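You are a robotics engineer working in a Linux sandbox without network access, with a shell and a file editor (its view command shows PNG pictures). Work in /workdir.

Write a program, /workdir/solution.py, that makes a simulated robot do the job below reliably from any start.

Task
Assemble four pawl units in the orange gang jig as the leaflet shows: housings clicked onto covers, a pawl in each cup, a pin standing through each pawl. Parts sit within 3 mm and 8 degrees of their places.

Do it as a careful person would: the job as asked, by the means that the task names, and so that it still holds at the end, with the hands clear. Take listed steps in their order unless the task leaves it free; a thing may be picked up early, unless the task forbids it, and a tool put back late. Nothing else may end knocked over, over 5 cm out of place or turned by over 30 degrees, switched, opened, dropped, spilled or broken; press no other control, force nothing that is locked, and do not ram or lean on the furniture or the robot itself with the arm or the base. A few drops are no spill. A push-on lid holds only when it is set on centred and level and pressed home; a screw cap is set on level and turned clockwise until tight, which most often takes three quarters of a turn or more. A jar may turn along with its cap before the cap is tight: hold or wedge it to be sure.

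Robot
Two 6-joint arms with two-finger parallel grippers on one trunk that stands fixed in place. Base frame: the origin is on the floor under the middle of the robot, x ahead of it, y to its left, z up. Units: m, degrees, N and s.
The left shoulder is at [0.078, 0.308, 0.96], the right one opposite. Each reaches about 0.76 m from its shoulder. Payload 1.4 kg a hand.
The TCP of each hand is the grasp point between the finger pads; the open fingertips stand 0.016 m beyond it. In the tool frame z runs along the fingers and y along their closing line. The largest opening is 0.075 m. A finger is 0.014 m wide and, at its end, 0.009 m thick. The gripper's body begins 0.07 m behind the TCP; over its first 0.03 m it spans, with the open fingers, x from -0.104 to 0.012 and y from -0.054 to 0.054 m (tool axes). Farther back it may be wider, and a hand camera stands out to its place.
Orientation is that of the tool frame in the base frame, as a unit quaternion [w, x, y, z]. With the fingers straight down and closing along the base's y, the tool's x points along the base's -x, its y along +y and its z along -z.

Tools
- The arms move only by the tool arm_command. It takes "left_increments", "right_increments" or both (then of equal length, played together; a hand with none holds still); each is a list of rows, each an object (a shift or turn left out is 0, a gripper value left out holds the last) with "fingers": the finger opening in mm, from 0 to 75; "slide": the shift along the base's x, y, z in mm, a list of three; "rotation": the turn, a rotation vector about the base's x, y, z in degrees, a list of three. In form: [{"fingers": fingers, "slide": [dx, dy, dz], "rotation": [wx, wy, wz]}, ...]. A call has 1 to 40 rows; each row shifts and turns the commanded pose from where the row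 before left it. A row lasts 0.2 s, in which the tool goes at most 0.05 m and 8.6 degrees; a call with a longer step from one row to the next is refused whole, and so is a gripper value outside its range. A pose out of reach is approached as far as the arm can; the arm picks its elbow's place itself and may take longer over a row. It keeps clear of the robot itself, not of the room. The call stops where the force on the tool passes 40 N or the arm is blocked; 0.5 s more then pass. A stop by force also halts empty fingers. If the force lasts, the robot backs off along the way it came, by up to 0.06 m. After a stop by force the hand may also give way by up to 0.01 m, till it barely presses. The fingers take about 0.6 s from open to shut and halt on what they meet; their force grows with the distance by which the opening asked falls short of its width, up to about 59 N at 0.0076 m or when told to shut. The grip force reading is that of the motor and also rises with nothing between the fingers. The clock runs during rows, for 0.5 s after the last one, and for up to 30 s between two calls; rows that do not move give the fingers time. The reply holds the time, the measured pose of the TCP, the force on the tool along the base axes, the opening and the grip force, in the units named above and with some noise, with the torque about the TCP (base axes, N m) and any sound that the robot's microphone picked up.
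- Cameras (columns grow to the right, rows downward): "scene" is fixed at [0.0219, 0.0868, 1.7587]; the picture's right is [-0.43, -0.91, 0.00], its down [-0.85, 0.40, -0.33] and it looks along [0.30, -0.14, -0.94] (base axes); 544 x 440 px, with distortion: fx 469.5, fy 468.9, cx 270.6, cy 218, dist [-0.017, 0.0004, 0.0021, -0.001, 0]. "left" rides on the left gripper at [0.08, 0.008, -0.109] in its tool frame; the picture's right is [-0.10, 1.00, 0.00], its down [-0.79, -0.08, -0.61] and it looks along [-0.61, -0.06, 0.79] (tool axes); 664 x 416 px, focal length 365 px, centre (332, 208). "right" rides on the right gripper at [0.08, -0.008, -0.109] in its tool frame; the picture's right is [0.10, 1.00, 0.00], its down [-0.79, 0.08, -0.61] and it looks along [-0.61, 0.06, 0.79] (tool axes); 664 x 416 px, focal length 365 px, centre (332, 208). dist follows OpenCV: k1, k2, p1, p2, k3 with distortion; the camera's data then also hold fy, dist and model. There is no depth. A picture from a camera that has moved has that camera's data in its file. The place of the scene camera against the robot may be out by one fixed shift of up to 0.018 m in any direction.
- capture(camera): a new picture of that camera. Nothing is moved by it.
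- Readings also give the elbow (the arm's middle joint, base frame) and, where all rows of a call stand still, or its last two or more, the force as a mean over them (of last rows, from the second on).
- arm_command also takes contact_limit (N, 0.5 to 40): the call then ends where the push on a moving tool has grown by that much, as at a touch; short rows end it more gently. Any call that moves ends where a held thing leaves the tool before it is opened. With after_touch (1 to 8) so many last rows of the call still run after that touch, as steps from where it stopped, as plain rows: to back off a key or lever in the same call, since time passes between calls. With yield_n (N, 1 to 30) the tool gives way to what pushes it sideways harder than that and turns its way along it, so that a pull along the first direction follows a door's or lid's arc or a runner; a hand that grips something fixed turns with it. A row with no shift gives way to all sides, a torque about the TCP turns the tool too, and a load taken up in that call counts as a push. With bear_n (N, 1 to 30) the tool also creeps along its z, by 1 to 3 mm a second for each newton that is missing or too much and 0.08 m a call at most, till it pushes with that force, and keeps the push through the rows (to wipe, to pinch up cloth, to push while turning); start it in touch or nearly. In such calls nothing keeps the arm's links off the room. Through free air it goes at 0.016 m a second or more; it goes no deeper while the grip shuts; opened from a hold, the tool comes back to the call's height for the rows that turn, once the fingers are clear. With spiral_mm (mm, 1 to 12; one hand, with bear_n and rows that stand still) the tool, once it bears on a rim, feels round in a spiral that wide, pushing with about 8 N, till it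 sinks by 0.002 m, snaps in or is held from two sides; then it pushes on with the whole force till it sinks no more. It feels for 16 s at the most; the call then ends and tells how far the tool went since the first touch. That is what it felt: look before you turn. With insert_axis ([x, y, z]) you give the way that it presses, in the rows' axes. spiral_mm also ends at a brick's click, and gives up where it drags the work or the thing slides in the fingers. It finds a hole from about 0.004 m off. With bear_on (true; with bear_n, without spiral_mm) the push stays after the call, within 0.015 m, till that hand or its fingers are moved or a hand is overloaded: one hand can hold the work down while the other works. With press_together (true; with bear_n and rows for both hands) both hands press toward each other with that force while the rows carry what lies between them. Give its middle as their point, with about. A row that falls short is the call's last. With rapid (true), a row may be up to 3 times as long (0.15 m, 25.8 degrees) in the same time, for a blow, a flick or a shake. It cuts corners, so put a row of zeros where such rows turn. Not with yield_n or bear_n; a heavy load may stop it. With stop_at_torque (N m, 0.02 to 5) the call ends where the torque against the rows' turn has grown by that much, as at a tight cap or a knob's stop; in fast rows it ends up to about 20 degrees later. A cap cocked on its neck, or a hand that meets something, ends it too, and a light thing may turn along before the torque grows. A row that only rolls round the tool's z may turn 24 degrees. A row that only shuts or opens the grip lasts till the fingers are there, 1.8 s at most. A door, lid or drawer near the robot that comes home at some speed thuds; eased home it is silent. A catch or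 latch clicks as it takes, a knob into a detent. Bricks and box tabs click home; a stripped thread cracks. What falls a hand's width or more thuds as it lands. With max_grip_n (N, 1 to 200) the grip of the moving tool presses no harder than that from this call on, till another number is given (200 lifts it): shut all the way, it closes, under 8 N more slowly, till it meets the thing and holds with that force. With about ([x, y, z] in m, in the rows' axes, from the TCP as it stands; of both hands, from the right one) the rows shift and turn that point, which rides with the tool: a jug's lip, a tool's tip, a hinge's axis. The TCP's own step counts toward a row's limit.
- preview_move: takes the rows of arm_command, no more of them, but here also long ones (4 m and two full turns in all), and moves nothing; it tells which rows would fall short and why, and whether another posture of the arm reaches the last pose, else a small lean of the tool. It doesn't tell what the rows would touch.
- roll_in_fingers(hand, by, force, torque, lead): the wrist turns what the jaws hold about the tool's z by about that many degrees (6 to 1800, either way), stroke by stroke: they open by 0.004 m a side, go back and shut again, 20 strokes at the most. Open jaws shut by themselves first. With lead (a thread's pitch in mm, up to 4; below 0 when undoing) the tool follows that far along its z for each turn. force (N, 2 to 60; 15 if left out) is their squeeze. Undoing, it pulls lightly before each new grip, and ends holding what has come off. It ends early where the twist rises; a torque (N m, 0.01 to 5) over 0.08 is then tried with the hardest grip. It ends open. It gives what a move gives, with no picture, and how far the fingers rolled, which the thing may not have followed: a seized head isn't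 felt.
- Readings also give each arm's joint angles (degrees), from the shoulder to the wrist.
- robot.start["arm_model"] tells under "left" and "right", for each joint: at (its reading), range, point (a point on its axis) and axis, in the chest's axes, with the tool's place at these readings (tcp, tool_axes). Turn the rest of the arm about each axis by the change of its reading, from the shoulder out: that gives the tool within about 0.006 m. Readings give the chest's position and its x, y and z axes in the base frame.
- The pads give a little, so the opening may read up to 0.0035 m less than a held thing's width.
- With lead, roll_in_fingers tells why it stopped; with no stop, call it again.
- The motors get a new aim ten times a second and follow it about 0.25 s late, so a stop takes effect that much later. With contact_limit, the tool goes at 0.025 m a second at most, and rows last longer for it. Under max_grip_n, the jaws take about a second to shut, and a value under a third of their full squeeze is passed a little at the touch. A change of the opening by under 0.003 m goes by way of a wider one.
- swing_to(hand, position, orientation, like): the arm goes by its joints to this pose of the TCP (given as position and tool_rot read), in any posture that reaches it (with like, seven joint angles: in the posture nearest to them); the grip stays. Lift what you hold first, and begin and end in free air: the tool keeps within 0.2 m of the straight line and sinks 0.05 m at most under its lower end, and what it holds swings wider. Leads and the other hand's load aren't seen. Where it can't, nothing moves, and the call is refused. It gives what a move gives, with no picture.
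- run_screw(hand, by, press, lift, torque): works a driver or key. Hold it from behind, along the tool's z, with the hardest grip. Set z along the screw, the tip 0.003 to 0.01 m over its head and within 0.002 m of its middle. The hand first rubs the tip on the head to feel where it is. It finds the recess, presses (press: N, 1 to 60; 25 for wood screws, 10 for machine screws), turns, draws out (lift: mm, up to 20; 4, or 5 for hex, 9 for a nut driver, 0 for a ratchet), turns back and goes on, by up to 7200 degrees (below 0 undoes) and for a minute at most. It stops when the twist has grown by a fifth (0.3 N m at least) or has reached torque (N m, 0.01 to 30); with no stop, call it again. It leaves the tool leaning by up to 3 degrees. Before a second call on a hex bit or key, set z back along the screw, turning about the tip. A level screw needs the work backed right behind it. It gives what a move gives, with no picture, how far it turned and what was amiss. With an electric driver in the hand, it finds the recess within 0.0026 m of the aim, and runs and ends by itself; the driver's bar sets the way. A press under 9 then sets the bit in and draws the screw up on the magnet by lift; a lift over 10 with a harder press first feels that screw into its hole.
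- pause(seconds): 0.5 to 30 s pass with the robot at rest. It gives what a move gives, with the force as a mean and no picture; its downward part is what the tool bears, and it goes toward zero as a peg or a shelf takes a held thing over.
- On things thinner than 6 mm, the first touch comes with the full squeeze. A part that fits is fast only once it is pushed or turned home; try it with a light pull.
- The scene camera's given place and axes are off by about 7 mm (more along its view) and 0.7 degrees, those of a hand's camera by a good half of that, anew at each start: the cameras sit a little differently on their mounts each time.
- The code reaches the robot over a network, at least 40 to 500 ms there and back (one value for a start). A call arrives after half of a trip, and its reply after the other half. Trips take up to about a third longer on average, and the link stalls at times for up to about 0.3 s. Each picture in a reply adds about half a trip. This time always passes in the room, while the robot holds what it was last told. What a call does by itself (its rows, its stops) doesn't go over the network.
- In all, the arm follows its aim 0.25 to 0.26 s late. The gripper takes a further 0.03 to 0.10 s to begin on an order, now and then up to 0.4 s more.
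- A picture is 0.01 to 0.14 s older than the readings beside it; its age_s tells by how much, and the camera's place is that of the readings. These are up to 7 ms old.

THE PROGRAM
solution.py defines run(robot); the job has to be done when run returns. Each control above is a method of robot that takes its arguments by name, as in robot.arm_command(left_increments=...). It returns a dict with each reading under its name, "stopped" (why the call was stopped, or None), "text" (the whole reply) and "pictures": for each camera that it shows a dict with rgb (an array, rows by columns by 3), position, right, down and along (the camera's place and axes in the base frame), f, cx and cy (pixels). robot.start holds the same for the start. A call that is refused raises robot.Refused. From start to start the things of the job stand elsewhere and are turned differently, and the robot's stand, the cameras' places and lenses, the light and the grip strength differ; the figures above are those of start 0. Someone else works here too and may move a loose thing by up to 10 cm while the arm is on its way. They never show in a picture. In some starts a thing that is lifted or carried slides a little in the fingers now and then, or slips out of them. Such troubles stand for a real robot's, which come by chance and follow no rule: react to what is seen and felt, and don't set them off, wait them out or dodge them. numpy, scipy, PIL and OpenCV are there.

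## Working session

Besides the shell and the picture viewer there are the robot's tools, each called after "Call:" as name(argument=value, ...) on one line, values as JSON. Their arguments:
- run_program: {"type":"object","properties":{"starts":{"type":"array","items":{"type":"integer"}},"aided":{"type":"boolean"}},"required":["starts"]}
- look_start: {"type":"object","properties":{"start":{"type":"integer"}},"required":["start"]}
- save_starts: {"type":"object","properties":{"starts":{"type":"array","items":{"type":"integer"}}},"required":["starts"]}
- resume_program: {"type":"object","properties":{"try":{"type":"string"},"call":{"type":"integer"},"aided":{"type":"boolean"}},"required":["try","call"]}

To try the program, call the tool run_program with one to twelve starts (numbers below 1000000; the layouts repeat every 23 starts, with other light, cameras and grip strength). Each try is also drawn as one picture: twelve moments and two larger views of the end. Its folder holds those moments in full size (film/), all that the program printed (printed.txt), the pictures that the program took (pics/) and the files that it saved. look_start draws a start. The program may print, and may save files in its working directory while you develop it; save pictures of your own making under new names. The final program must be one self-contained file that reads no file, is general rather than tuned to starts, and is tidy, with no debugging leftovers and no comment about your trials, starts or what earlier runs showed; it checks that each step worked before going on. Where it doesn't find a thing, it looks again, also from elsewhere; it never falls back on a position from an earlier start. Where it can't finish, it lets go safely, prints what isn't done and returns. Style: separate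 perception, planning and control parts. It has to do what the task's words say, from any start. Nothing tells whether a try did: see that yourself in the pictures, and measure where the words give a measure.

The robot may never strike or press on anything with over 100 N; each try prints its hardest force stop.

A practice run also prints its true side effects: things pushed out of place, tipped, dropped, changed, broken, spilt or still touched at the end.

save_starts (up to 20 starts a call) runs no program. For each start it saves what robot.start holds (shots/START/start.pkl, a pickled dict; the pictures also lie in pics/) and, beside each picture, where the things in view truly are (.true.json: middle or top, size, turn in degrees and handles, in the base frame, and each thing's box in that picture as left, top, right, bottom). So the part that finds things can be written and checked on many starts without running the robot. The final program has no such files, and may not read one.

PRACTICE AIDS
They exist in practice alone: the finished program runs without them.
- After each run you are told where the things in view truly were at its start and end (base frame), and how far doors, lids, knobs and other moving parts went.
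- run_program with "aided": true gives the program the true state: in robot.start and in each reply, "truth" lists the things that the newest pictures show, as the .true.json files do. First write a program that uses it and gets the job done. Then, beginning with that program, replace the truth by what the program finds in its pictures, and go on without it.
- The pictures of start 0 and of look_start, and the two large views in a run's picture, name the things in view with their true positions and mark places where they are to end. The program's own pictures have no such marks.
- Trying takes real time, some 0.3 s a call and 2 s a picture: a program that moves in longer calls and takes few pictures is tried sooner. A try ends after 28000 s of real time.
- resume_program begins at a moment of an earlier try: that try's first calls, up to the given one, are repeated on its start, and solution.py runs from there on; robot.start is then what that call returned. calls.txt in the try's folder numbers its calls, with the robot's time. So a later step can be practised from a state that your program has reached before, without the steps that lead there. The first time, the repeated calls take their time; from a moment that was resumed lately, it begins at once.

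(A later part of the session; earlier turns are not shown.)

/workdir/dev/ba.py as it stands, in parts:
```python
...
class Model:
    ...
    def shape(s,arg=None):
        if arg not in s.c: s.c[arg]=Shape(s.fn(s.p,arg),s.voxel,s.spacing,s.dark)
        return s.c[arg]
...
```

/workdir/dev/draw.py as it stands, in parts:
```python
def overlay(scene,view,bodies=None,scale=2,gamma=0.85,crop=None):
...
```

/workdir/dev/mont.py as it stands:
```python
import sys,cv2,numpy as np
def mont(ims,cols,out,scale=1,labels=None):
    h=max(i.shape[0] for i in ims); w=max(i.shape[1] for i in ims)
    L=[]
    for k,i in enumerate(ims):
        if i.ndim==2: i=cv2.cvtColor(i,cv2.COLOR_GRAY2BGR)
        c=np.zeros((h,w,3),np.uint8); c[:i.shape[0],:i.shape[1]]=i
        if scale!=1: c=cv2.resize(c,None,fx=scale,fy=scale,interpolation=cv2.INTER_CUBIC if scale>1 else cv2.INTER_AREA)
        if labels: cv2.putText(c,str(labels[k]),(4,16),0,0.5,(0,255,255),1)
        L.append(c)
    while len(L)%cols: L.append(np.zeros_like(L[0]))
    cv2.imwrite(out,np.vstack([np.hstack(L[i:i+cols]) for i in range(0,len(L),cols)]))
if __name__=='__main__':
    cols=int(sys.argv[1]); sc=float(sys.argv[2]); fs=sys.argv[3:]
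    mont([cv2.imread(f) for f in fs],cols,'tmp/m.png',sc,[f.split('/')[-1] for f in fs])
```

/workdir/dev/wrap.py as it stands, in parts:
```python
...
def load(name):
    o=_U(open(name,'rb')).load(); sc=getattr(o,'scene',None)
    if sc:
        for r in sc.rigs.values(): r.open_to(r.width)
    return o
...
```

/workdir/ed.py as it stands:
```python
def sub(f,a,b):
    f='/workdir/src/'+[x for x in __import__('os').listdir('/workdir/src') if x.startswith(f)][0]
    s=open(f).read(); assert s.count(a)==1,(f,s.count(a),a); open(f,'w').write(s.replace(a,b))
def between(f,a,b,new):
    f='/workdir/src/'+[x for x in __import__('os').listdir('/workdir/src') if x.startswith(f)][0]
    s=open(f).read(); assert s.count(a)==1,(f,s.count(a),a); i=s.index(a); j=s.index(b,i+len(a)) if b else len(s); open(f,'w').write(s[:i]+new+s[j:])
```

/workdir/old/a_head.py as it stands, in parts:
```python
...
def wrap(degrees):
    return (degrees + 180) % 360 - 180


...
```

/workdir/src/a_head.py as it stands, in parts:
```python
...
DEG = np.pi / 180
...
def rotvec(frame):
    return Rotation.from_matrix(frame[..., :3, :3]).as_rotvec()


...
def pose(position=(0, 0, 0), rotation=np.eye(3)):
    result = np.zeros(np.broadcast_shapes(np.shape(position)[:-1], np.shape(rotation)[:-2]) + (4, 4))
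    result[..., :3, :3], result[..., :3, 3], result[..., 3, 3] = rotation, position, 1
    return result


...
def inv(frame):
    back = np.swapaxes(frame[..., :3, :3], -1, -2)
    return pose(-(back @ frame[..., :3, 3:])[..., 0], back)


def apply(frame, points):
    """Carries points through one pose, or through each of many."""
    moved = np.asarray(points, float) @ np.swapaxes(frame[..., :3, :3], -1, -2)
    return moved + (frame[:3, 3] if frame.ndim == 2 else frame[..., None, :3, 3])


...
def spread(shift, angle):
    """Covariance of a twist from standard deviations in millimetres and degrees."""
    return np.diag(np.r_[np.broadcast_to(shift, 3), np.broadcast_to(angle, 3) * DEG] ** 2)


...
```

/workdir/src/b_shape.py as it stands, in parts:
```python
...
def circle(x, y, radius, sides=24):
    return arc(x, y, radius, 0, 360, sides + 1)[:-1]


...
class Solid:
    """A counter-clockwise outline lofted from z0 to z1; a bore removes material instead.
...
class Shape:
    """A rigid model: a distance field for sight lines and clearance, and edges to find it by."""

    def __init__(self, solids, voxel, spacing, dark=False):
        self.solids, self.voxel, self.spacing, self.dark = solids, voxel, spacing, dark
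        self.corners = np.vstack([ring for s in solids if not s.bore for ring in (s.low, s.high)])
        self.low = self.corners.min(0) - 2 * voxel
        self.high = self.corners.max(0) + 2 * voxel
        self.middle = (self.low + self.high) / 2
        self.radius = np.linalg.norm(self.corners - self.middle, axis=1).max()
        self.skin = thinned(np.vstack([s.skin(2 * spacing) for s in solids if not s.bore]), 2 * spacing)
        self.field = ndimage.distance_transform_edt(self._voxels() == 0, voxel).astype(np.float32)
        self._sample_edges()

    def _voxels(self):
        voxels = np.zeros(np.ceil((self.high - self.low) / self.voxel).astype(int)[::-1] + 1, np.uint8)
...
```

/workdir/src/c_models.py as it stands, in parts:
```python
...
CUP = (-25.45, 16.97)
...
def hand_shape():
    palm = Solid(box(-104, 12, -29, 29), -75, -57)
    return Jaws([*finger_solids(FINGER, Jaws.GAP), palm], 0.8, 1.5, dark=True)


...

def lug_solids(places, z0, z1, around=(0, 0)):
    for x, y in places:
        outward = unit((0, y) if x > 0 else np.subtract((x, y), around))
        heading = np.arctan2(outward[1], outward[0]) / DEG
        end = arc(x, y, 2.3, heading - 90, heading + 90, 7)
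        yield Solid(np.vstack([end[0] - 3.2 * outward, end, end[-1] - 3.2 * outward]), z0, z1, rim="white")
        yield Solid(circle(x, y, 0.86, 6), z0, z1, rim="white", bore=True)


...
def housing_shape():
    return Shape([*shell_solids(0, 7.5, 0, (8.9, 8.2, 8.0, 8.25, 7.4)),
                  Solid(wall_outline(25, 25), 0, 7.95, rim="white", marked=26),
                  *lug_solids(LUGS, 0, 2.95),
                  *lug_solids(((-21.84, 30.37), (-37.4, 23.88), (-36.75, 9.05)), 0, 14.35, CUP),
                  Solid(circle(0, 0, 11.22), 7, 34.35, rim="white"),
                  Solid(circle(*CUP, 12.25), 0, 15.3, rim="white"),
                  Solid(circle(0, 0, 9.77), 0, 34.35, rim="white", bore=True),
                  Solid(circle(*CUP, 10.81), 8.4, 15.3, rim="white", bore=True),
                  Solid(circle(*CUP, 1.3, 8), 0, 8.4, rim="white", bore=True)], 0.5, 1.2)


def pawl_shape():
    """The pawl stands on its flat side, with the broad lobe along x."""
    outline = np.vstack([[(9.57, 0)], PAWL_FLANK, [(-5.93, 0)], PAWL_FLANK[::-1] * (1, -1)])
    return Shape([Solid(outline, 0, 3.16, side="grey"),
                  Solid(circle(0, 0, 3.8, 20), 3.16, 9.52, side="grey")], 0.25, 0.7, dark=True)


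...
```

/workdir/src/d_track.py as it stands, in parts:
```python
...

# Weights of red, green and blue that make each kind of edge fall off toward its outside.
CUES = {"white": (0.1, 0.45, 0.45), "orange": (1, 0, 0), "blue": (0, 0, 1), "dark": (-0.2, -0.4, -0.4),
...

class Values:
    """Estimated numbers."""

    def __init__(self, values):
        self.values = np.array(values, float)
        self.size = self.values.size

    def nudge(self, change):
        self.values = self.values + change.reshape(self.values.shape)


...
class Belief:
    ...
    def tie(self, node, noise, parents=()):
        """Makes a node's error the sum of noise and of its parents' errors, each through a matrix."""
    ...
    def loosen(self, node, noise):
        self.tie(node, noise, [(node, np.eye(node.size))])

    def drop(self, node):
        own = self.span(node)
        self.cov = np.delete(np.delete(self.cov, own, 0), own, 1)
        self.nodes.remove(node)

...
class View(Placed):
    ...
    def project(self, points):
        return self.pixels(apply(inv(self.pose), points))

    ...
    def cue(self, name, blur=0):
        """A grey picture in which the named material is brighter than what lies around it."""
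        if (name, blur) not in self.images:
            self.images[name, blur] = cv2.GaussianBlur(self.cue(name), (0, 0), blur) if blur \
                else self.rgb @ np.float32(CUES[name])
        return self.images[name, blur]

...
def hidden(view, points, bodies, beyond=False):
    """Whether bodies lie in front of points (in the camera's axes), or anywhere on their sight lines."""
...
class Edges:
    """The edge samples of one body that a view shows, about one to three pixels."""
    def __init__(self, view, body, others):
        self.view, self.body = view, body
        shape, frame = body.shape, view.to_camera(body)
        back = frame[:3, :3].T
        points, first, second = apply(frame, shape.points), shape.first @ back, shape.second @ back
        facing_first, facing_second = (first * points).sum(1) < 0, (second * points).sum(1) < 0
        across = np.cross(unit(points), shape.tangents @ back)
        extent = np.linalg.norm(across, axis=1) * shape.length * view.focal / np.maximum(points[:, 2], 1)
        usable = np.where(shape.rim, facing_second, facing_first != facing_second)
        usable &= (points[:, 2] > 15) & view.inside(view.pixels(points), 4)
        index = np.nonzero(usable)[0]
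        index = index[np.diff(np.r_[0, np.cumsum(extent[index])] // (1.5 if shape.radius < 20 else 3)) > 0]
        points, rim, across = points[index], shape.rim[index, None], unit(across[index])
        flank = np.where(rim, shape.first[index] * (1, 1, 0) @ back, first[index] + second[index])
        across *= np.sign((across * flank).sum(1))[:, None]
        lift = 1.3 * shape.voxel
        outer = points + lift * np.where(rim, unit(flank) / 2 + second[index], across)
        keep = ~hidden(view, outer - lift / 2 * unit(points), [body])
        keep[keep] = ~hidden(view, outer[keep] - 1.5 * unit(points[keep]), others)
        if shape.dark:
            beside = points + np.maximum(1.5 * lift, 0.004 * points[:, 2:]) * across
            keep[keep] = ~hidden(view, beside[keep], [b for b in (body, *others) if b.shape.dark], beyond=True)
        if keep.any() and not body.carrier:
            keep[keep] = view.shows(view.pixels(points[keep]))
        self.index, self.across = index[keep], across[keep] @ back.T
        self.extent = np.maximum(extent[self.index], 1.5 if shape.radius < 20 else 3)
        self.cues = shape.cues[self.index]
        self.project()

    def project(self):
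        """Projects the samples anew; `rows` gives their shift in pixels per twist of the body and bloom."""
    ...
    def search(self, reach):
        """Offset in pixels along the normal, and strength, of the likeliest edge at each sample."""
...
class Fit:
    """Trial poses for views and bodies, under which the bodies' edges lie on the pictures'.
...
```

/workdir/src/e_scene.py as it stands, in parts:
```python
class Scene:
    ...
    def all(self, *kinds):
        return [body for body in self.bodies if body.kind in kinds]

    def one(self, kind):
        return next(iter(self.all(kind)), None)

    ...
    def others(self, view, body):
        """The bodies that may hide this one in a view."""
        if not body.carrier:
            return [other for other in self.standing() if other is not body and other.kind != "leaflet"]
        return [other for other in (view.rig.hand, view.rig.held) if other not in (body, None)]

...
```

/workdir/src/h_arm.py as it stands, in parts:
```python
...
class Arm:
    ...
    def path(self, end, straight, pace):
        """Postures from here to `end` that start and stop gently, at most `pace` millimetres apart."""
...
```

```bash
cd /workdir && cat dev/draw.py dev/wrap.py dev/lib.py dev/fake.py dev/x6.py tmp/w10.py tmp/w9.py ed.py lg.sh ov.sh cr.py; ls runs
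```

```text
def overlay(scene,view,bodies=None,scale=2,gamma=0.85,crop=None):
    im=(255*(view.rgb[:,:,::-1]/255)**gamma).astype(np.uint8)
    im=cv2.resize(im,None,fx=scale,fy=scale,interpolation=cv2.INTER_CUBIC)
    if bodies is None: bodies=[b for b in scene.standing() if b.kind!='leaflet']+[view.rig.held or view.rig.hand]
    for b in bodies:
        if not len(b.shape.points): continue
        e=Edges(view,b,scene.others(view,b))
        if len(e.index)<3: continue
        o,s=e.search(2.0)
        for p,oo,ss in zip(e.pixels,o,s):
            q=np.round(((p+0.5)*scale-0.5)*16).astype(int)
            cv2.circle(im,tuple(q),12,(0,255,0) if ss>0.3 and abs(oo)<0.8 else (255,0,255),-1,cv2.LINE_AA,4)
        f,l=e.agreement(); c=(e.pixels.min(0)*scale).astype(int)
        cv2.putText(im,f'{f/l:.2f}',(int(c[0]),max(12,int(c[1]))),0,0.45,(0,255,255),1)
    if crop is not None:
        x0,x1,y0,y1=[int(c*scale) for c in crop]; im=im[max(0,y0):y1,max(0,x0):x1]
    return im

# ---- development wrapper ----
import pickle,time,os,traceback,copyreg
np.set_printoptions(precision=2,suppress=True,linewidth=200)
_log=open('log.txt','w')
_N={'calls':0,'pics':0,'t':0.0,'truth':None,'robot':None}
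def log(*a): print(f"[{_N['calls']} {_N['t']:.0f}s]",*a,file=_log,flush=True)
class Spy:
    def __init__(s,r): _N['robot']=r; s.start=r.start; s.Refused=r.Refused
    def __getstate__(s): return {}
    def __setstate__(s,d):
        r=_N['robot']
        if r: s.start=r.start; s.Refused=r.Refused
    def __getattr__(s,k):
        if k.startswith('__'): raise AttributeError(k)
        f=getattr(_N['robot'],k)
        def g(**kw):
            r=f(**kw); _N['calls']+=1; _N['t']=r.get('time',_N['t']); _N.setdefault('last',{}).update(r)
            if r.get('truth'): _N['truth']=r['truth']
            if k!='capture':
                t=r['text']
                if r['stopped'] or any(w in t.lower() for w in('click','thud','short','sound','heard','crack')) or 'bear_n' in kw: log('TEXT',r['stopped'],'|',' / '.join(l for l in t.split('\n') if not l.startswith(('left_','right_','chest','time'))))
            return r
        return g
_obs=Scene.observe
def _observe(s,side,pic):
    t=time.process_time(); rig=s.rigs[side]; pre=rig.camera(); v=_obs(s,side,pic); _N['pics']+=1; n=_N['calls']
    log('look',side,f'{time.process_time()-t:.1f}s','shift',np.round(apart(pre,v.pose),2),' '.join(f'{b.kind[:3]}{x[0]:.2f}/{x[1]:.0f}' for b,x in v.scores.items() if x[1]))
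    if SAVE:
        os.makedirs('ov',exist_ok=True); cv2.imwrite(f'ov/{n:04d}.jpg',overlay(s,v)[:660],[1,88])
    return v
Scene.observe=_observe
_mv=Arm.move
def _move(s,tool,*a,**k):
    p0=s.rig.tool()[:3,3]; r=_mv(s,tool,*a,**k); T=s.rig.tool()
    log('move',s.side[0],tool[:3,3].round(1),'by',round(float(np.linalg.norm(p0-tool[:3,3])),1),'err',(T-tool)[:3,3],'rot',rotvec(T@inv(tool))/DEG,'F',r[s.side+'_wrist_force'],'w',round(s.rig.width,1))
    return r
Arm.move=_move
View.__getstate__=lambda s:{**vars(s),'images':{},'rgb':s.rgb.astype(np.uint8)}
View.__setstate__=lambda s,d:vars(s).update({**d,'rgb':d['rgb'].astype(np.float32)})
Body.__getstate__=lambda s:{k:v for k,v in vars(s).items() if k!='shape'}
def _bs(s,d): vars(s).update(d); s.shape=shape_of(d['kind'])
Body.__setstate__=_bs
class _P(pickle.Pickler):
    def persistent_id(s,o):
        if isinstance(o,type) and globals().get(o.__name__) is o and o.__module__==Scene.__module__: return o.__name__
    def reducer_override(s,o):
        if type(o).__module__==Scene.__module__ and not isinstance(o,(type,tuple,BaseException)) and not callable(o):
            return copyreg._reconstructor,(type(o),object,None),o.__getstate__()
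        return NotImplemented
class _U(pickle.Unpickler):
    def persistent_load(s,n): return globals()[n]
def dump(o,name):
    with open(name,'wb') as f: _P(f).dump(o)
def load(name):
    o=_U(open(name,'rb')).load(); sc=getattr(o,'scene',None)
    if sc:
        for r in sc.rigs.values(): r.open_to(r.width)
    return o
def show(sc):
    for b in sc.bodies: log(' ',b.kind,b.middle.round(1),'z0',round(b.pose[2,3],2),'yaw',round(np.degrees(np.arctan2(b.pose[1,0],b.pose[0,0])),1),'tilt',round(float(tilt_of(b.pose)),1),b.carrier or '')
import sys,pickle,os,glob,json,time
sys.path.insert(0,'/workdir/dev')
for _f in sorted(glob.glob('/workdir/src/*.py')):
    exec(compile(open(_f).read(),_f,'exec'))
from mont import mont
np.set_printoptions(precision=2,suppress=True,linewidth=170)
exec(open('/workdir/dev/draw.py').read())
# dry run with a robot that only echoes poses and black pictures
import sys,os,pickle; os.makedirs('/workdir/tmp/dry',exist_ok=True); os.chdir('/workdir/tmp/dry'); sys.path.insert(0,'/workdir')
import solution as S, numpy as np
class R:
    Refused=RuntimeError
    def __init__(s):
        s.start=pickle.load(open('/workdir/shots/3/start.pkl','rb')); s.T={k:S.tool_pose(s.start,k) for k in S.SIDES}; s.M={k:S.inv(s.T[k])@S.camera_pose(s.start['pictures'][k]) for k in S.SIDES}; s.t=0
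    def arm_command(s,**k):
        r=dict(s.start); r['stopped']=None; r['text']=''
        for side in S.SIDES:
            for row in k.get(side+'_increments',[]):
                assert np.linalg.norm(row.get('slide',0))<=50 and np.linalg.norm(row.get('rotation',0))<=8.6
                s.T[side]=S.pose(s.T[side][:3,3]+row.get('slide',0),S.rot(np.radians(row.get('rotation',[0,0,0])))@s.T[side][:3,:3]); s.t+=0.2
            r[side+'_position']=s.T[side][:3,3]/1000; r[side+'_tool_rot']=np.roll(S.Rotation.from_matrix(s.T[side][:3,:3]).as_quat(),1)
        s.t+=0.8; r['time']=s.t; return r
    def capture(s,camera):
        p=dict(s.start['pictures'][camera]); C=s.T[camera]@s.M[camera]
        if s.t: p['rgb']=p['rgb']*0
        p['position']=C[:3,3]/1000; p['right'],p['down'],p['along']=C[:3,:3].T; return {'pictures':{camera:p}}
S.Lookout.missing=lambda s:[]
S.run(R()); L=S.load('state.pkl'); print(len(L.scene.bodies))
def run(robot):
    Spy(robot); J=load('/workdir/runs/015_start12/ck314.pkl'); _N['calls']=314
    arm=J.lookout.use('left'); rig=arm.rig; ch=rig.chain; tip=np.array([0,0,25.])
    try:
        h=J.units[1]['housing']; T=h.pose@pose((*CUP,75),hand_rotations(-45,16))
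        arm.travel(raised(T,20),7); arm.move(T,pace=7)
        q0=ch.posture(arm.aim); m0=rig.joints.copy(); p0=apply(rig.tool(),tip); log('J',q0/DEG,(q0-m0)/DEG)
        def rep(t): log('J',t,'cmd',(ch.posture(arm.aim)-q0)/DEG,'got',(rig.joints-m0)/DEG,'tip',apply(rig.tool(),tip)-p0)
        for k in range(4): arm.command([{}]); rep('zero')
        q=q0.copy()
        for j,n in ((3,1),(4,1),(3,4)):
            for s in [1]*6+[-1]*10+[1]*4:
                q[j]+=s*0.12*DEG; arm.command(arm.rows_to(ch.forward(q))+[{}]*(n-1)); rep(j)
        for k in range(3): arm.command([{}]); rep('zero')
    except Exception: traceback.print_exc()
exec(open('/workdir/dev/lib.py').read())
def pics(run):
    for f in sorted(glob.glob(f'{run}/pics/*_left.png')+glob.glob(f'{run}/pics/*_right.png')):
        n=int(os.path.basename(f).split('_')[0])
        if n==0: continue
        p=json.load(open(f[:-3]+'json')); p['rgb']=cv2.imread(f)[:,:,::-1].copy(); yield n,f.split('_')[-1][:-4],p
if __name__=='__main__':
  for run,s in (('runs/011_start0',0),('runs/008_start23',23),('runs/008_start24',24)):
    st=pickle.load(open(f'shots/{s}/start.pkl','rb')); sc=Scene(st); done=False
    for k,(n,side,p) in enumerate(pics(run)):
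        if k>=14: break
        v=sc.observe(side,p)
        if k<10: discover(sc,v)
        if sc.one('jig') and not done: sc.belief.loosen(sc.one('jig'),spread((0,0,4),0)); done=True
    j=sc.one('jig'); print(s,[(b.kind[:3],round(b.pose[2,3],2)) for b in sc.bodies],np.sqrt(sc.belief.of(j)[2,2]),[r.table.values for r in sc.rigs.values()])
exec(open('/workdir/dev/lib.py').read())
def truth(s):
    T={}
    for f in glob.glob(f'/workdir/shots/{s}/pics/*.true.json'):
        for t in json.load(open(f))['things']: T[t['name'],tuple(t['centre'])]=t
    return list(T.values())
if __name__=='__main__':
  for s in range(23):
    T=truth(s); print(s,collections.Counter(t['name'].split()[-1] for t in T).most_common(),[(t['tilt'],t['foot_top_z'][0]) for t in T if 'pawl' in t['name']])
  print([t for t in truth(4) if 'leaf' in t['name']])
def sub(f,a,b):
    f='/workdir/src/'+[x for x in __import__('os').listdir('/workdir/src') if x.startswith(f)][0]
    s=open(f).read(); assert s.count(a)==1,(f,s.count(a),a); open(f,'w').write(s.replace(a,b))
def between(f,a,b,new):
    f='/workdir/src/'+[x for x in __import__('os').listdir('/workdir/src') if x.startswith(f)][0]
    s=open(f).read(); assert s.count(a)==1,(f,s.count(a),a); i=s.index(a); j=s.index(b,i+len(a)) if b else len(s); open(f,'w').write(s[:i]+new+s[j:])
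#!/bin/bash
# lg.sh RUN FROM TO : log lines by call number
awk -v a=$2 -v b=${3:-99999} '{n=substr($1,2)+0; if(n>=a&&n<=b) print}' runs/$1*/log.txt | sed -E 's/ +/ /g; s/\[ /[/g' | cut -c1-${W:-200}
#!/bin/bash
# ov.sh RUN cols scale n...
r=$(ls -d runs/$1*|head -1); c=$2; s=$3; shift 3; f=""; for n in "$@"; do f="$f $r/ov/$(printf %04d $n).jpg"; done
python3 dev/mont.py $c $s $f
import sys,glob,cv2; sys.path.insert(0,'dev'); from mont import mont
# cr.py RUN cols scale x0 x1 y0 y1 n...   (crop of overlays, in picture pixels)
r=sorted(glob.glob(f'runs/{sys.argv[1]}*'))[0]; x0,x1,y0,y1=[2*int(a) for a in sys.argv[4:8]]; ns=sys.argv[8:]
mont([cv2.imread(f'{r}/ov/{int(n):04d}.jpg')[y0:y1,x0:x1] for n in ns],int(sys.argv[2]),'tmp/m.png',float(sys.argv[3]),ns)
002_start1
004_start0
005_start0
006_start11
007_start0
007_start11
007_start5
008_start23
008_start24
008_start25
008_start26
008_start27
008_start28
008_start29
008_start30
008_start31
008_start32
008_start33
008_start34
009_start0
010_start0
011_start0
012_start0
012_start5
013_start12
014_start12
015_start12
016_start12
017_start12
018_start12
019_start12
020_start12
021_start12
022_start12
```

```bash
cd /workdir && ls runs/017_start12/*.pkl; ls runs/017_start12/pics | wc -l; grep -n "look" runs/017_start12/log.txt | sed -n 1,200p | awk '{n=substr($1,index($1,"[")+1)+0; if(n>=500&&n<=610) print}' | cut -c1-220; cat tmp/raw.py; head -5 runs/017_start12/calls.txt; grep -n capture runs/017_start12/calls.txt | tail -n +1 | sed -n '90,130p' | cut -c1-100
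```

```text
runs/017_start12/ck416.pkl
runs/017_start12/ck498.pkl
runs/017_start12/ck558.pkl
runs/017_start12/ck605.pkl
runs/017_start12/ck691.pkl
runs/017_start12/ck751.pkl
runs/017_start12/ck814.pkl
runs/017_start12/ck873.pkl
192
78:[502 763s] look left 0.3s shift [1.44 0.12] han0.76/757 str0.92/976 paw0.91/118 paw0.96/128
80:[504 766s] look left 0.3s shift [0.97 0.12] han0.75/757 str0.91/999 paw0.95/108 paw0.95/145
82:[506 768s] look left 0.3s shift [1.52 0.08] han0.73/757 str0.90/1011 paw0.93/96 paw0.95/149
84:[517 778s] look left 0.3s shift [0.94 0.08] han0.72/757 str0.89/1024 paw0.72/86 paw0.94/149
86:[520 783s] look left 0.2s shift [1.2  0.14] paw0.90/76 str0.91/1024 paw0.94/129
91:[524 790s] look left 1.2s shift [1.   0.13] paw0.47/57 hou0.77/531 hou0.78/1123 hou0.64/102 hou0.81/696 jig0.68/1028 str0.82/36 paw0.61/62
93:[526 794s] look left 2.1s shift [0.81 0.14] paw0.59/53 hou0.77/363 hou0.66/913 hou0.53/54 hou0.81/732 jig0.74/1172 paw0.62/51
95:[533 802s] look left 1.7s shift [0.59 0.12] paw0.81/76 hou0.81/360 hou0.42/836 hou0.54/54 hou0.82/738 jig0.70/1224 paw0.61/50
97:[544 814s] look left 0.5s shift [0.23 0.11] paw0.70/74 hou0.78/369 hou0.42/970 hou0.60/72 hou0.82/744 jig0.71/1143 paw0.54/51
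99:[555 824s] look left 0.8s shift [0.27 0.07] paw0.84/76 hou0.80/363 hou0.31/865 hou0.61/63 hou0.84/741 jig0.74/1175 paw0.69/50
102:[558 829s] look left 1.1s shift [0.75 0.08] han0.83/748 hou0.79/420 hou0.43/1135 hou0.78/102 hou0.85/738 jig0.70/1039 str0.97/27 paw0.39/111 paw0.54/58
107:[560 838s] look left 0.5s shift [1.59 0.15] han0.78/757 hou0.70/234 hou0.83/129 hou0.73/324 hou0.79/45 jig0.62/558 str0.89/524 paw0.96/123
109:[562 842s] look left 0.3s shift [0.83 0.14] han0.76/757 hou0.83/117 hou0.67/156 jig0.61/576 str0.82/431 paw0.87/121
111:[564 844s] look left 0.3s shift [0.36 0.11] han0.75/757 hou0.83/69 hou0.99/33 jig0.59/567 str0.81/395 paw0.91/114
113:[575 854s] look left 0.4s shift [0.58 0.06] han0.75/757 hou0.80/69 hou0.99/36 jig0.61/558 str0.87/411 paw0.62/123
115:[578 859s] look left 0.4s shift [1.24 0.21] paw0.90/82 hou0.75/261 hou0.75/123 hou0.68/324 hou0.66/63 jig0.63/618 str0.92/469
120:[582 869s] look left 1.1s shift [0.67 0.26] paw0.95/83 hou0.36/278 hou0.47/133 hou0.80/786 hou0.79/909 jig0.62/575 str0.92/333 rac0.94/411 paw0.68/56
122:[584 873s] look left 1.5s shift [0.66 0.1 ] paw0.87/81 hou0.28/265 hou0.39/606 hou0.80/778 hou0.69/698 jig0.55/751 str0.92/276 rac0.91/384 paw0.71/53
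124:[592 881s] look left 1.1s shift [0.74 0.09] paw0.79/81 hou0.35/298 hou0.50/739 hou0.79/772 hou0.53/533 jig0.46/794 str0.92/273 rac0.81/360 paw0.70/53
126:[602 891s] look left 1.0s shift [0.54 0.11] paw0.88/83 hou0.32/273 hou0.51/634 hou0.80/775 hou0.53/717 jig0.47/777 str0.91/264 rac0.83/375 paw0.69/53
129:[605 896s] look left 0.8s shift [2.23 0.3 ] han0.85/748 hou0.38/230 hou0.38/39 hou0.82/786 hou0.75/954 jig0.64/545 str0.88/345 rac0.89/405 paw0.49/109 paw0.78/53
134:[608 908s] look right 0.4s shift [0.6  0.08] han0.87/678 rac0.83/1564 pin0.84/79 pin0.84/76 pin0.81/74 pin0.82/76
136:[610 912s] look right 0.6s shift [0.48 0.15] han0.90/678 hou0.68/93 hou0.83/156 jig0.71/420 str0.91/63 rac0.87/1022 pin0.64/83 pin0.65/82 pin0.62/75 pin0.94/9
import sys,glob,cv2,numpy as np; sys.path.insert(0,'/workdir/dev'); from mont import mont
# raw.py RUN cols scale gamma x0 x1 y0 y1 n...
r=sorted(glob.glob(f'/workdir/runs/{sys.argv[1]}*'))[0]; g=float(sys.argv[4]); x0,x1,y0,y1=map(int,sys.argv[5:9]); ns=sys.argv[9:]
ims=[]
for n in ns:
    im=cv2.imread(glob.glob(f'{r}/pics/{int(n):03d}_*.png')[0])[y0:y1,x0:x1]
    im=(255*(im/255)**g).astype(np.uint8); s=float(sys.argv[3]); ims.append(cv2.resize(im,None,fx=s,fy=s,interpolation=cv2.INTER_CUBIC))
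mont(ims,int(sys.argv[2]),'/workdir/tmp/m.png',1,ns)
1 0.7 s capture
2 8.7 s capture
3 15.5 s arm_command
4 17.1 s arm_command
5 17.3 s capture
307:307 507.4 s capture
309:309 510.9 s capture
314:314 514.5 s capture
316:316 520.9 s capture
318:318 524.5 s capture
320:320 530.1 s capture
322:322 533.9 s capture
324:324 537.6 s capture
326:326 543.2 s capture
328:328 566.7 s capture
330:330 569.9 s capture
332:332 572.1 s capture
338:338 577.4 s capture
341:341 582.0 s capture
345:345 590.6 s capture
347:347 593.7 s capture
380:380 624.4 s capture
394:394 637.4 s capture
399:399 641.9 s capture
413:413 654.8 s capture
416:416 660.3 s capture
418:418 668.3 s capture
420:420 671.2 s capture
422:422 673.5 s capture
430:430 680.7 s capture
443:443 692.5 s capture
446:446 697.0 s capture
450:450 704.2 s capture
452:452 707.3 s capture
479:479 732.0 s capture
495:495 746.8 s capture
498:498 751.1 s capture
502:502 763.1 s capture
504:504 766.2 s capture
506:506 768.5 s capture
517:517 778.4 s capture
520:520 782.8 s capture
524:524 790.6 s capture
526:526 794.5 s capture
533:533 802.6 s capture
544:544 814.0 s capture
```

```bash
cd /workdir && ls runs/017_start12/pics | head -8; ls runs/017_start12/pics/*.png | sed -n '20,48p' | xargs -n1 basename | tr '\n' ' '; cat > tmp/v1.py <<'E'
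exec(open('/workdir/dev/lib.py').read())
import os; os.chdir('/workdir/tmp')
__name__='x'
exec(open('/workdir/dev/wrap.py').read())
SAVE=False
J=load('/workdir/runs/017_start12/ck558.pkl'); sc=J.scene
ims=[]
for v in sc.views[-6:]:
    ims.append(cv2.resize((255*(v.rgb[100:316,200:480,::-1]/255)**0.7).astype(np.uint8),None,fx=2.2,fy=2.2,interpolation=cv2.INTER_CUBIC))
mont(ims,3,'/workdir/tmp/m.png',1,[str(i) for i in range(6)])
E
python3 tmp/v1.py
```

```text
356_left.json
356_left.png
358_left.json
358_left.png
360_left.json
360_left.png
362_left.json
362_left.png
465_left.png 467_left.png 469_left.png 477_left.png 490_left.png 493_left.png 498_left.png 500_left.png 527_left.png 544_left.png 547_left.png 551_left.png 553_left.png 555_left.png 566_left.png 570_left.png 574_left.png 576_left.png 583_left.png 594_left.png 606_left.png 609_left.png 611_left.png 613_left.png 615_left.png 626_left.png 629_left.png 634_left.png 636_left.png 
```

View /workdir/tmp/m.png

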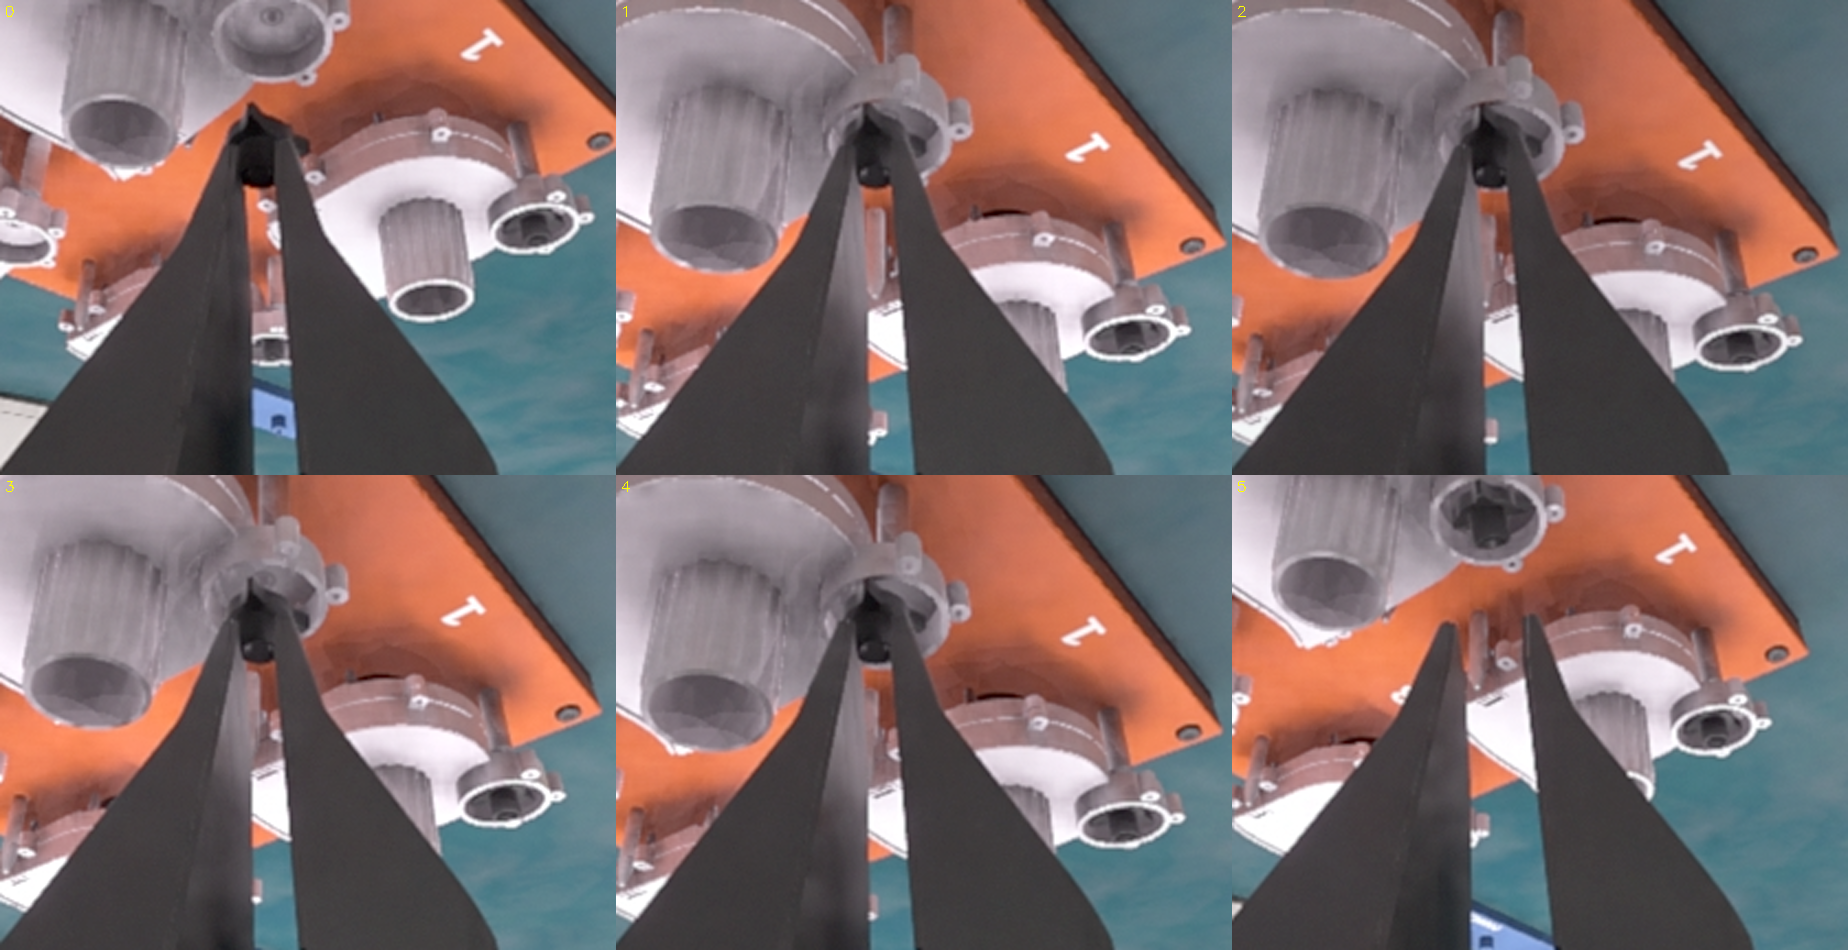

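```bash
cd /workdir && cp -r src src_bak1 && cat > tmp/e1.py <<'E'
import sys; sys.path.insert(0,'/workdir')
from ed import *
between('d_','# Weights of red','class Values','''# Weights of red, green and blue; the least of their sums falls off toward the outside of each kind of edge.
CUES = {"white": [(0.1, 0.45, 0.45)], "orange": [(1, 0, 0)], "blue": [(0, 0, 1)], "dark": [(-0.2, -0.4, -0.4)],
        "grey": [(0.5, 0, -1), (-1, 0, 0.5)], "on orange": [(-1, 0, 0)], "any": [(0.33, 0.33, 0.33)],
        "neutral": [(1, 0, -1), (-1, 0, 1)]}


''')
sub('d_','else self.rgb @ np.float32(CUES[name])','else np.min([self.rgb @ weights for weights in np.float32(CUES[name])], axis=0)')
sub('d_','''        if shape.dark:
            beside = points + np.maximum(1.5 * lift, 0.004 * points[:, 2:]) * across
            keep[keep] = ~hidden(view, beside[keep], [b for b in (body, *others) if b.shape.dark], beyond=True)
''','''        if shape.shade:
            beside, outline = points + np.maximum(1.5 * lift, 0.004 * points[:, 2:]) * across, keep & ~rim[:, 0]
            alike = [other for other in (body, *others) if other.shape.shade == shape.shade]
            keep[outline] = ~hidden(view, beside[outline], alike, beyond=True)
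''')
sub('b_','''    """A rigid model: a distance field for sight lines and clearance, and edges to find it by."""

    def __init__(self, solids, voxel, spacing, dark=False):
        self.solids, self.voxel, self.spacing, self.dark = solids, voxel, spacing, dark''','''    """A rigid model: a distance field for sight lines and clearance, and edges to find it by.

    Its silhouette doesn't show in front of a shape of the same `shade`.
    """

    def __init__(self, solids, voxel, spacing, shade=None):
        self.solids, self.voxel, self.spacing, self.shade = solids, voxel, spacing, shade''')
sub('c_','0.8, 1.5, dark=True)','0.8, 1.5, "dark")')
sub('c_','0.25, 0.7, dark=True)','0.25, 0.7, "dark")')
sub('c_','def lug_solids(places, z0, z1, around=(0, 0)):','def lug_solids(places, z0, z1, around=(0, 0), side=None):')
sub('c_','end[-1] - 3.2 * outward]), z0, z1, rim="white")','end[-1] - 3.2 * outward]), z0, z1, rim="white", side=side)')
sub('c_','0, 14.35, CUP),','0, 14.35, CUP, "neutral"),')
sub('c_','Solid(circle(*CUP, 12.25), 0, 15.3, rim="white"),','Solid(circle(*CUP, 12.25), 0, 15.3, rim="white", side="neutral"),')
sub('c_','7, 34.35, rim="white"),','7, 34.35, rim="white", side="neutral"),')
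sub('c_','''8.4, 15.3, rim="white", bore=True),
                  Solid(circle(*CUP, 1.3, 8), 0, 8.4, rim="white", bore=True)], 0.5, 1.2)''','''9.3, 15.3, rim="white", bore=True),
                  Solid(circle(*CUP, 1.3, 8), 0, 9.3, rim="white", bore=True)], 0.5, 1.2, "pale")''')
E
python3 tmp/e1.py
cat > tmp/ld.py <<'E'
exec(open('/workdir/dev/lib.py').read())
import os; os.chdir('/workdir/tmp')
exec(open('/workdir/dev/wrap.py').read())
SAVE=False
def grow(sc):
    for r in sc.rigs.values():
        if r.bloom.size<len(CUES):
            old=r.bloom.values; sc.belief.drop(r.bloom); r.bloom=Values(np.r_[old,np.zeros(len(CUES)-len(old))]); sc.belief.tie(r.bloom,0.3**2*np.eye(len(CUES)))
E
cat > tmp/v2.py <<'E'
exec(open('/workdir/tmp/ld.py').read())
ims=[]
for ck,idx in ((558,(-6,-4,-2,-1)),(605,(-5,-4,-2,-1))):
  J=load(f'/workdir/runs/017_start12/ck{ck}.pkl'); sc=J.scene; grow(sc)
  st=[k for k,u in enumerate(J.units) if 'pawl' in u]
  for i in idx:
    v=sc.views[i]
    h=min(sc.all('housing'),key=lambda h:np.linalg.norm(v.project(apply(h.pose,(*CUP,15)))-(320,170)))
    cov=sc.belief.cov.copy(); p0=h.pose
    sc.belief.loosen(h,spread(1.2,(0.7,0.7,1.5))); f=Fit(sc,[v],[h]); h.pose=f.poses[h]
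    print(ck,i,round(f.shares[h],2),round(f.lengths[h]),apply(inv(p0)@h.pose,(*CUP,15))-(*CUP,15),rotvec(inv(p0)@h.pose)/DEG,(inv(sc.one('jig').pose)@h.pose)[:3,3])
    c=v.project(apply(h.pose,(*CUP,15)))
    ims.append(cv2.resize(overlay(sc,v,[h],4,0.7,(max(0,c[0]-60),max(0,c[0]-60)+120,max(0,c[1]-60),max(0,c[1]-60)+120)),(480,480)))
    h.pose=p0; sc.belief.cov=cov
mont(ims,4,'/workdir/tmp/m.png',1,[str(i) for i in range(8)])
E
python3 tmp/v2.py
```

```text
558 -6 0.75 1198 [ 0.02 -0.04  0.05] [ 0.15 -0.15 -0.05] [-51.62 -50.22  36.78]
558 -4 0.66 973 [-0.28  0.06 -0.24] [ 0.7  -1.89 -0.27] [-51.54 -50.07  37.11]
558 -2 0.48 1028 [-0.79  0.45  0.21] [ 1.27 -1.13 -1.21] [-52.53 -49.95  37.04]
558 -1 0.75 1206 [0.79 1.41 0.07] [ 0.11 -0.16 -2.68] [-51.66 -49.93  36.81]
605 -5 0.74 987 [ 0.1  -0.05 -0.04] [ 0.1  -0.15 -0.06] [ 52.48 -50.35  36.67]
605 -4 0.65 828 [ 0.04 -0.1  -0.05] [ 0.12 -0.15 -0.01] [ 52.43 -50.38  36.65]
605 -2 0.64 852 [-0.47  0.43 -0.  ] [ 0.1  -0.19 -0.6 ] [ 51.76 -50.11  36.72]
605 -1 0.71 1068 [-0.06  0.25  0.05] [-0.01 -0.07 -0.29] [ 52.24 -50.19  36.76]
```

View /workdir/tmp/m.png

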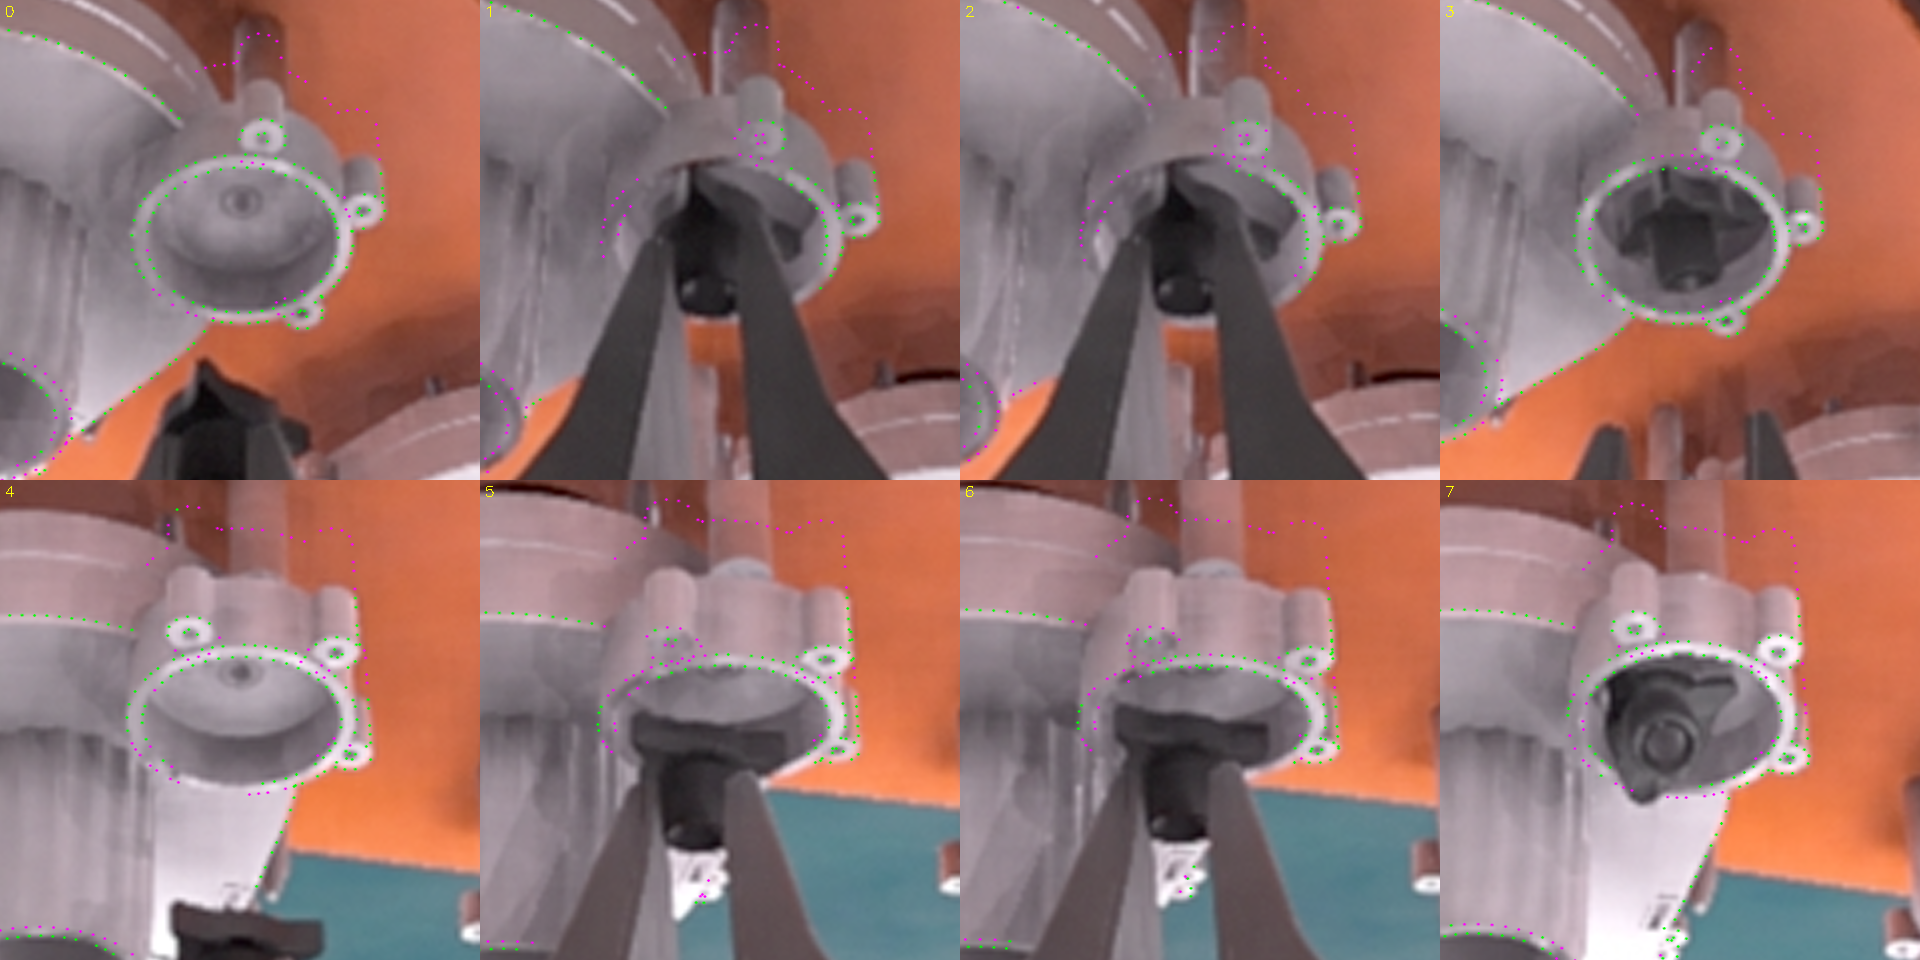

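```bash
cd /workdir && python3 - <<'E'
from ed import *
sub('c_','0, 14.35, CUP, "neutral"),','6.8, 14.35, CUP, "neutral"),')
sub('c_','Solid(circle(*CUP, 12.25), 0, 15.3,','Solid(circle(*CUP, 12.25), 6.8, 15.3,')
sub('c_','Solid(circle(*CUP, 1.3, 8), 0, 9.3,','Solid(circle(*CUP, 1.5, 12), 0, 9.3,')
E
cat > tmp/v3.py <<'E'
exec(open('/workdir/tmp/ld.py').read())
rows=[]
for ck in (416,498,558,605,691,751,814,873):
  J=load(f'/workdir/runs/017_start12/ck{ck}.pkl'); sc=J.scene; grow(sc)
  for v in sc.views[-8:]:
    for h in sc.all('housing'):
      if np.linalg.norm(h.middle-v.pose[:3,3])>210: continue
      cov=sc.belief.cov.copy(); p0=h.pose
      sc.belief.loosen(h,spread(0.7,(0.3,0.3,1.5))); f=Fit(sc,[v],[h]); h.pose=f.poses[h]
      if f.shares[h]>0.65 and f.lengths[h]>500:
        e=Edges(v,h,sc.others(v,h)); o,s=e.search(3.0); P=h.shape.points[e.index]
        rows.append(np.c_[P,o*e.depth/v.focal,s,e.cues=='neutral',h.shape.rim[e.index],np.abs(h.shape.tangents[e.index][:,2])>0.9])
      h.pose=p0; sc.belief.cov=cov
R=np.vstack(rows); r=np.hypot(R[:,0]-CUP[0],R[:,1]-CUP[1]); rt=np.hypot(R[:,0],R[:,1]); z=R[:,2]; ne=R[:,5]>0; ve=R[:,7]>0
G={'cup bottom':ne&~ve&(z<7)&(r<12.5),'lug bottom':ne&~ve&(z<7)&(r>12.5)&(r<18),'cup side':ne&ve&(r<12.5),'lug side':ne&ve&(r>12.5)&(r<18),'tube side':ne&(rt<12),
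'cup outer':~ne&(z>15)&(z<16)&(r>11.5),'cup inner':~ne&(z>15)&(z<16)&(r<11.5),'hole':~ne&(r<2),'lug top':~ne&(z>14)&(z<15),'tube outer':~ne&(z>30)&(rt>10.5),'tube inner':~ne&(z>30)&(rt<10.5),'wall':~ne&(abs(z-7.95)<.01),'small lugs':~ne&(z<3)}
for k,m in G.items():
    g=m&(R[:,4]>0.2); print(k,m.sum(),round(g.sum()/max(1,m.sum()),2),np.percentile(R[g,3],[25,50,75]) if g.any() else '')
E
python3 tmp/v3.py; python3 tmp/v2.py
```

```text
cup bottom 445 0.71 [-0.04  0.27  0.6 ]
lug bottom 428 0.86 [-0.66 -0.44 -0.27]
cup side 49 1.0 [-0.11  0.02  0.09]
lug side 313 0.96 [-0.08  0.03  0.15]
tube side 176 0.94 [0.17 0.7  0.89]
cup outer 2375 0.77 [-0.15 -0.07  0.01]
cup inner 1859 0.96 [-0.1  -0.03  0.03]
hole 62 0.98 [-0.5  -0.09  0.52]
lug top 1855 0.97 [-0.14 -0.04  0.05]
tube outer 2569 0.65 [-0.07 -0.01  0.1 ]
tube inner 2421 1.0 [-0.08 -0.03  0.02]
wall 4062 0.99 [-0.1  -0.03  0.04]
small lugs 2581 0.97 [-0.15 -0.05  0.03]
558 -6 0.79 1192 [ 0.01 -0.05  0.08] [ 0.13 -0.15 -0.08] [-51.64 -50.24  36.81]
558 -4 0.71 967 [-0.28  0.08 -0.24] [ 0.71 -1.9  -0.28] [-51.54 -50.05  37.11]
558 -2 0.53 1013 [-0.52  0.81 -0.2 ] [ 1.32 -1.34 -1.62] [-52.33 -49.75  36.7 ]
558 -1 0.78 1206 [0.79 1.39 0.08] [ 0.11 -0.13 -2.65] [-51.66 -49.92  36.81]
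605 -5 0.75 969 [ 0.09 -0.06 -0.03] [ 0.09 -0.16 -0.08] [ 52.46 -50.38  36.68]
605 -4 0.66 786 [ 0.05 -0.09 -0.06] [ 0.15 -0.17 -0.03] [ 52.44 -50.37  36.64]
605 -2 0.68 807 [-0.48  0.4   0.  ] [ 0.12 -0.15 -0.53] [ 51.76 -50.11  36.71]
605 -1 0.76 1044 [-0.07  0.23  0.07] [ 0.01 -0.03 -0.26] [ 52.22 -50.19  36.75]
```

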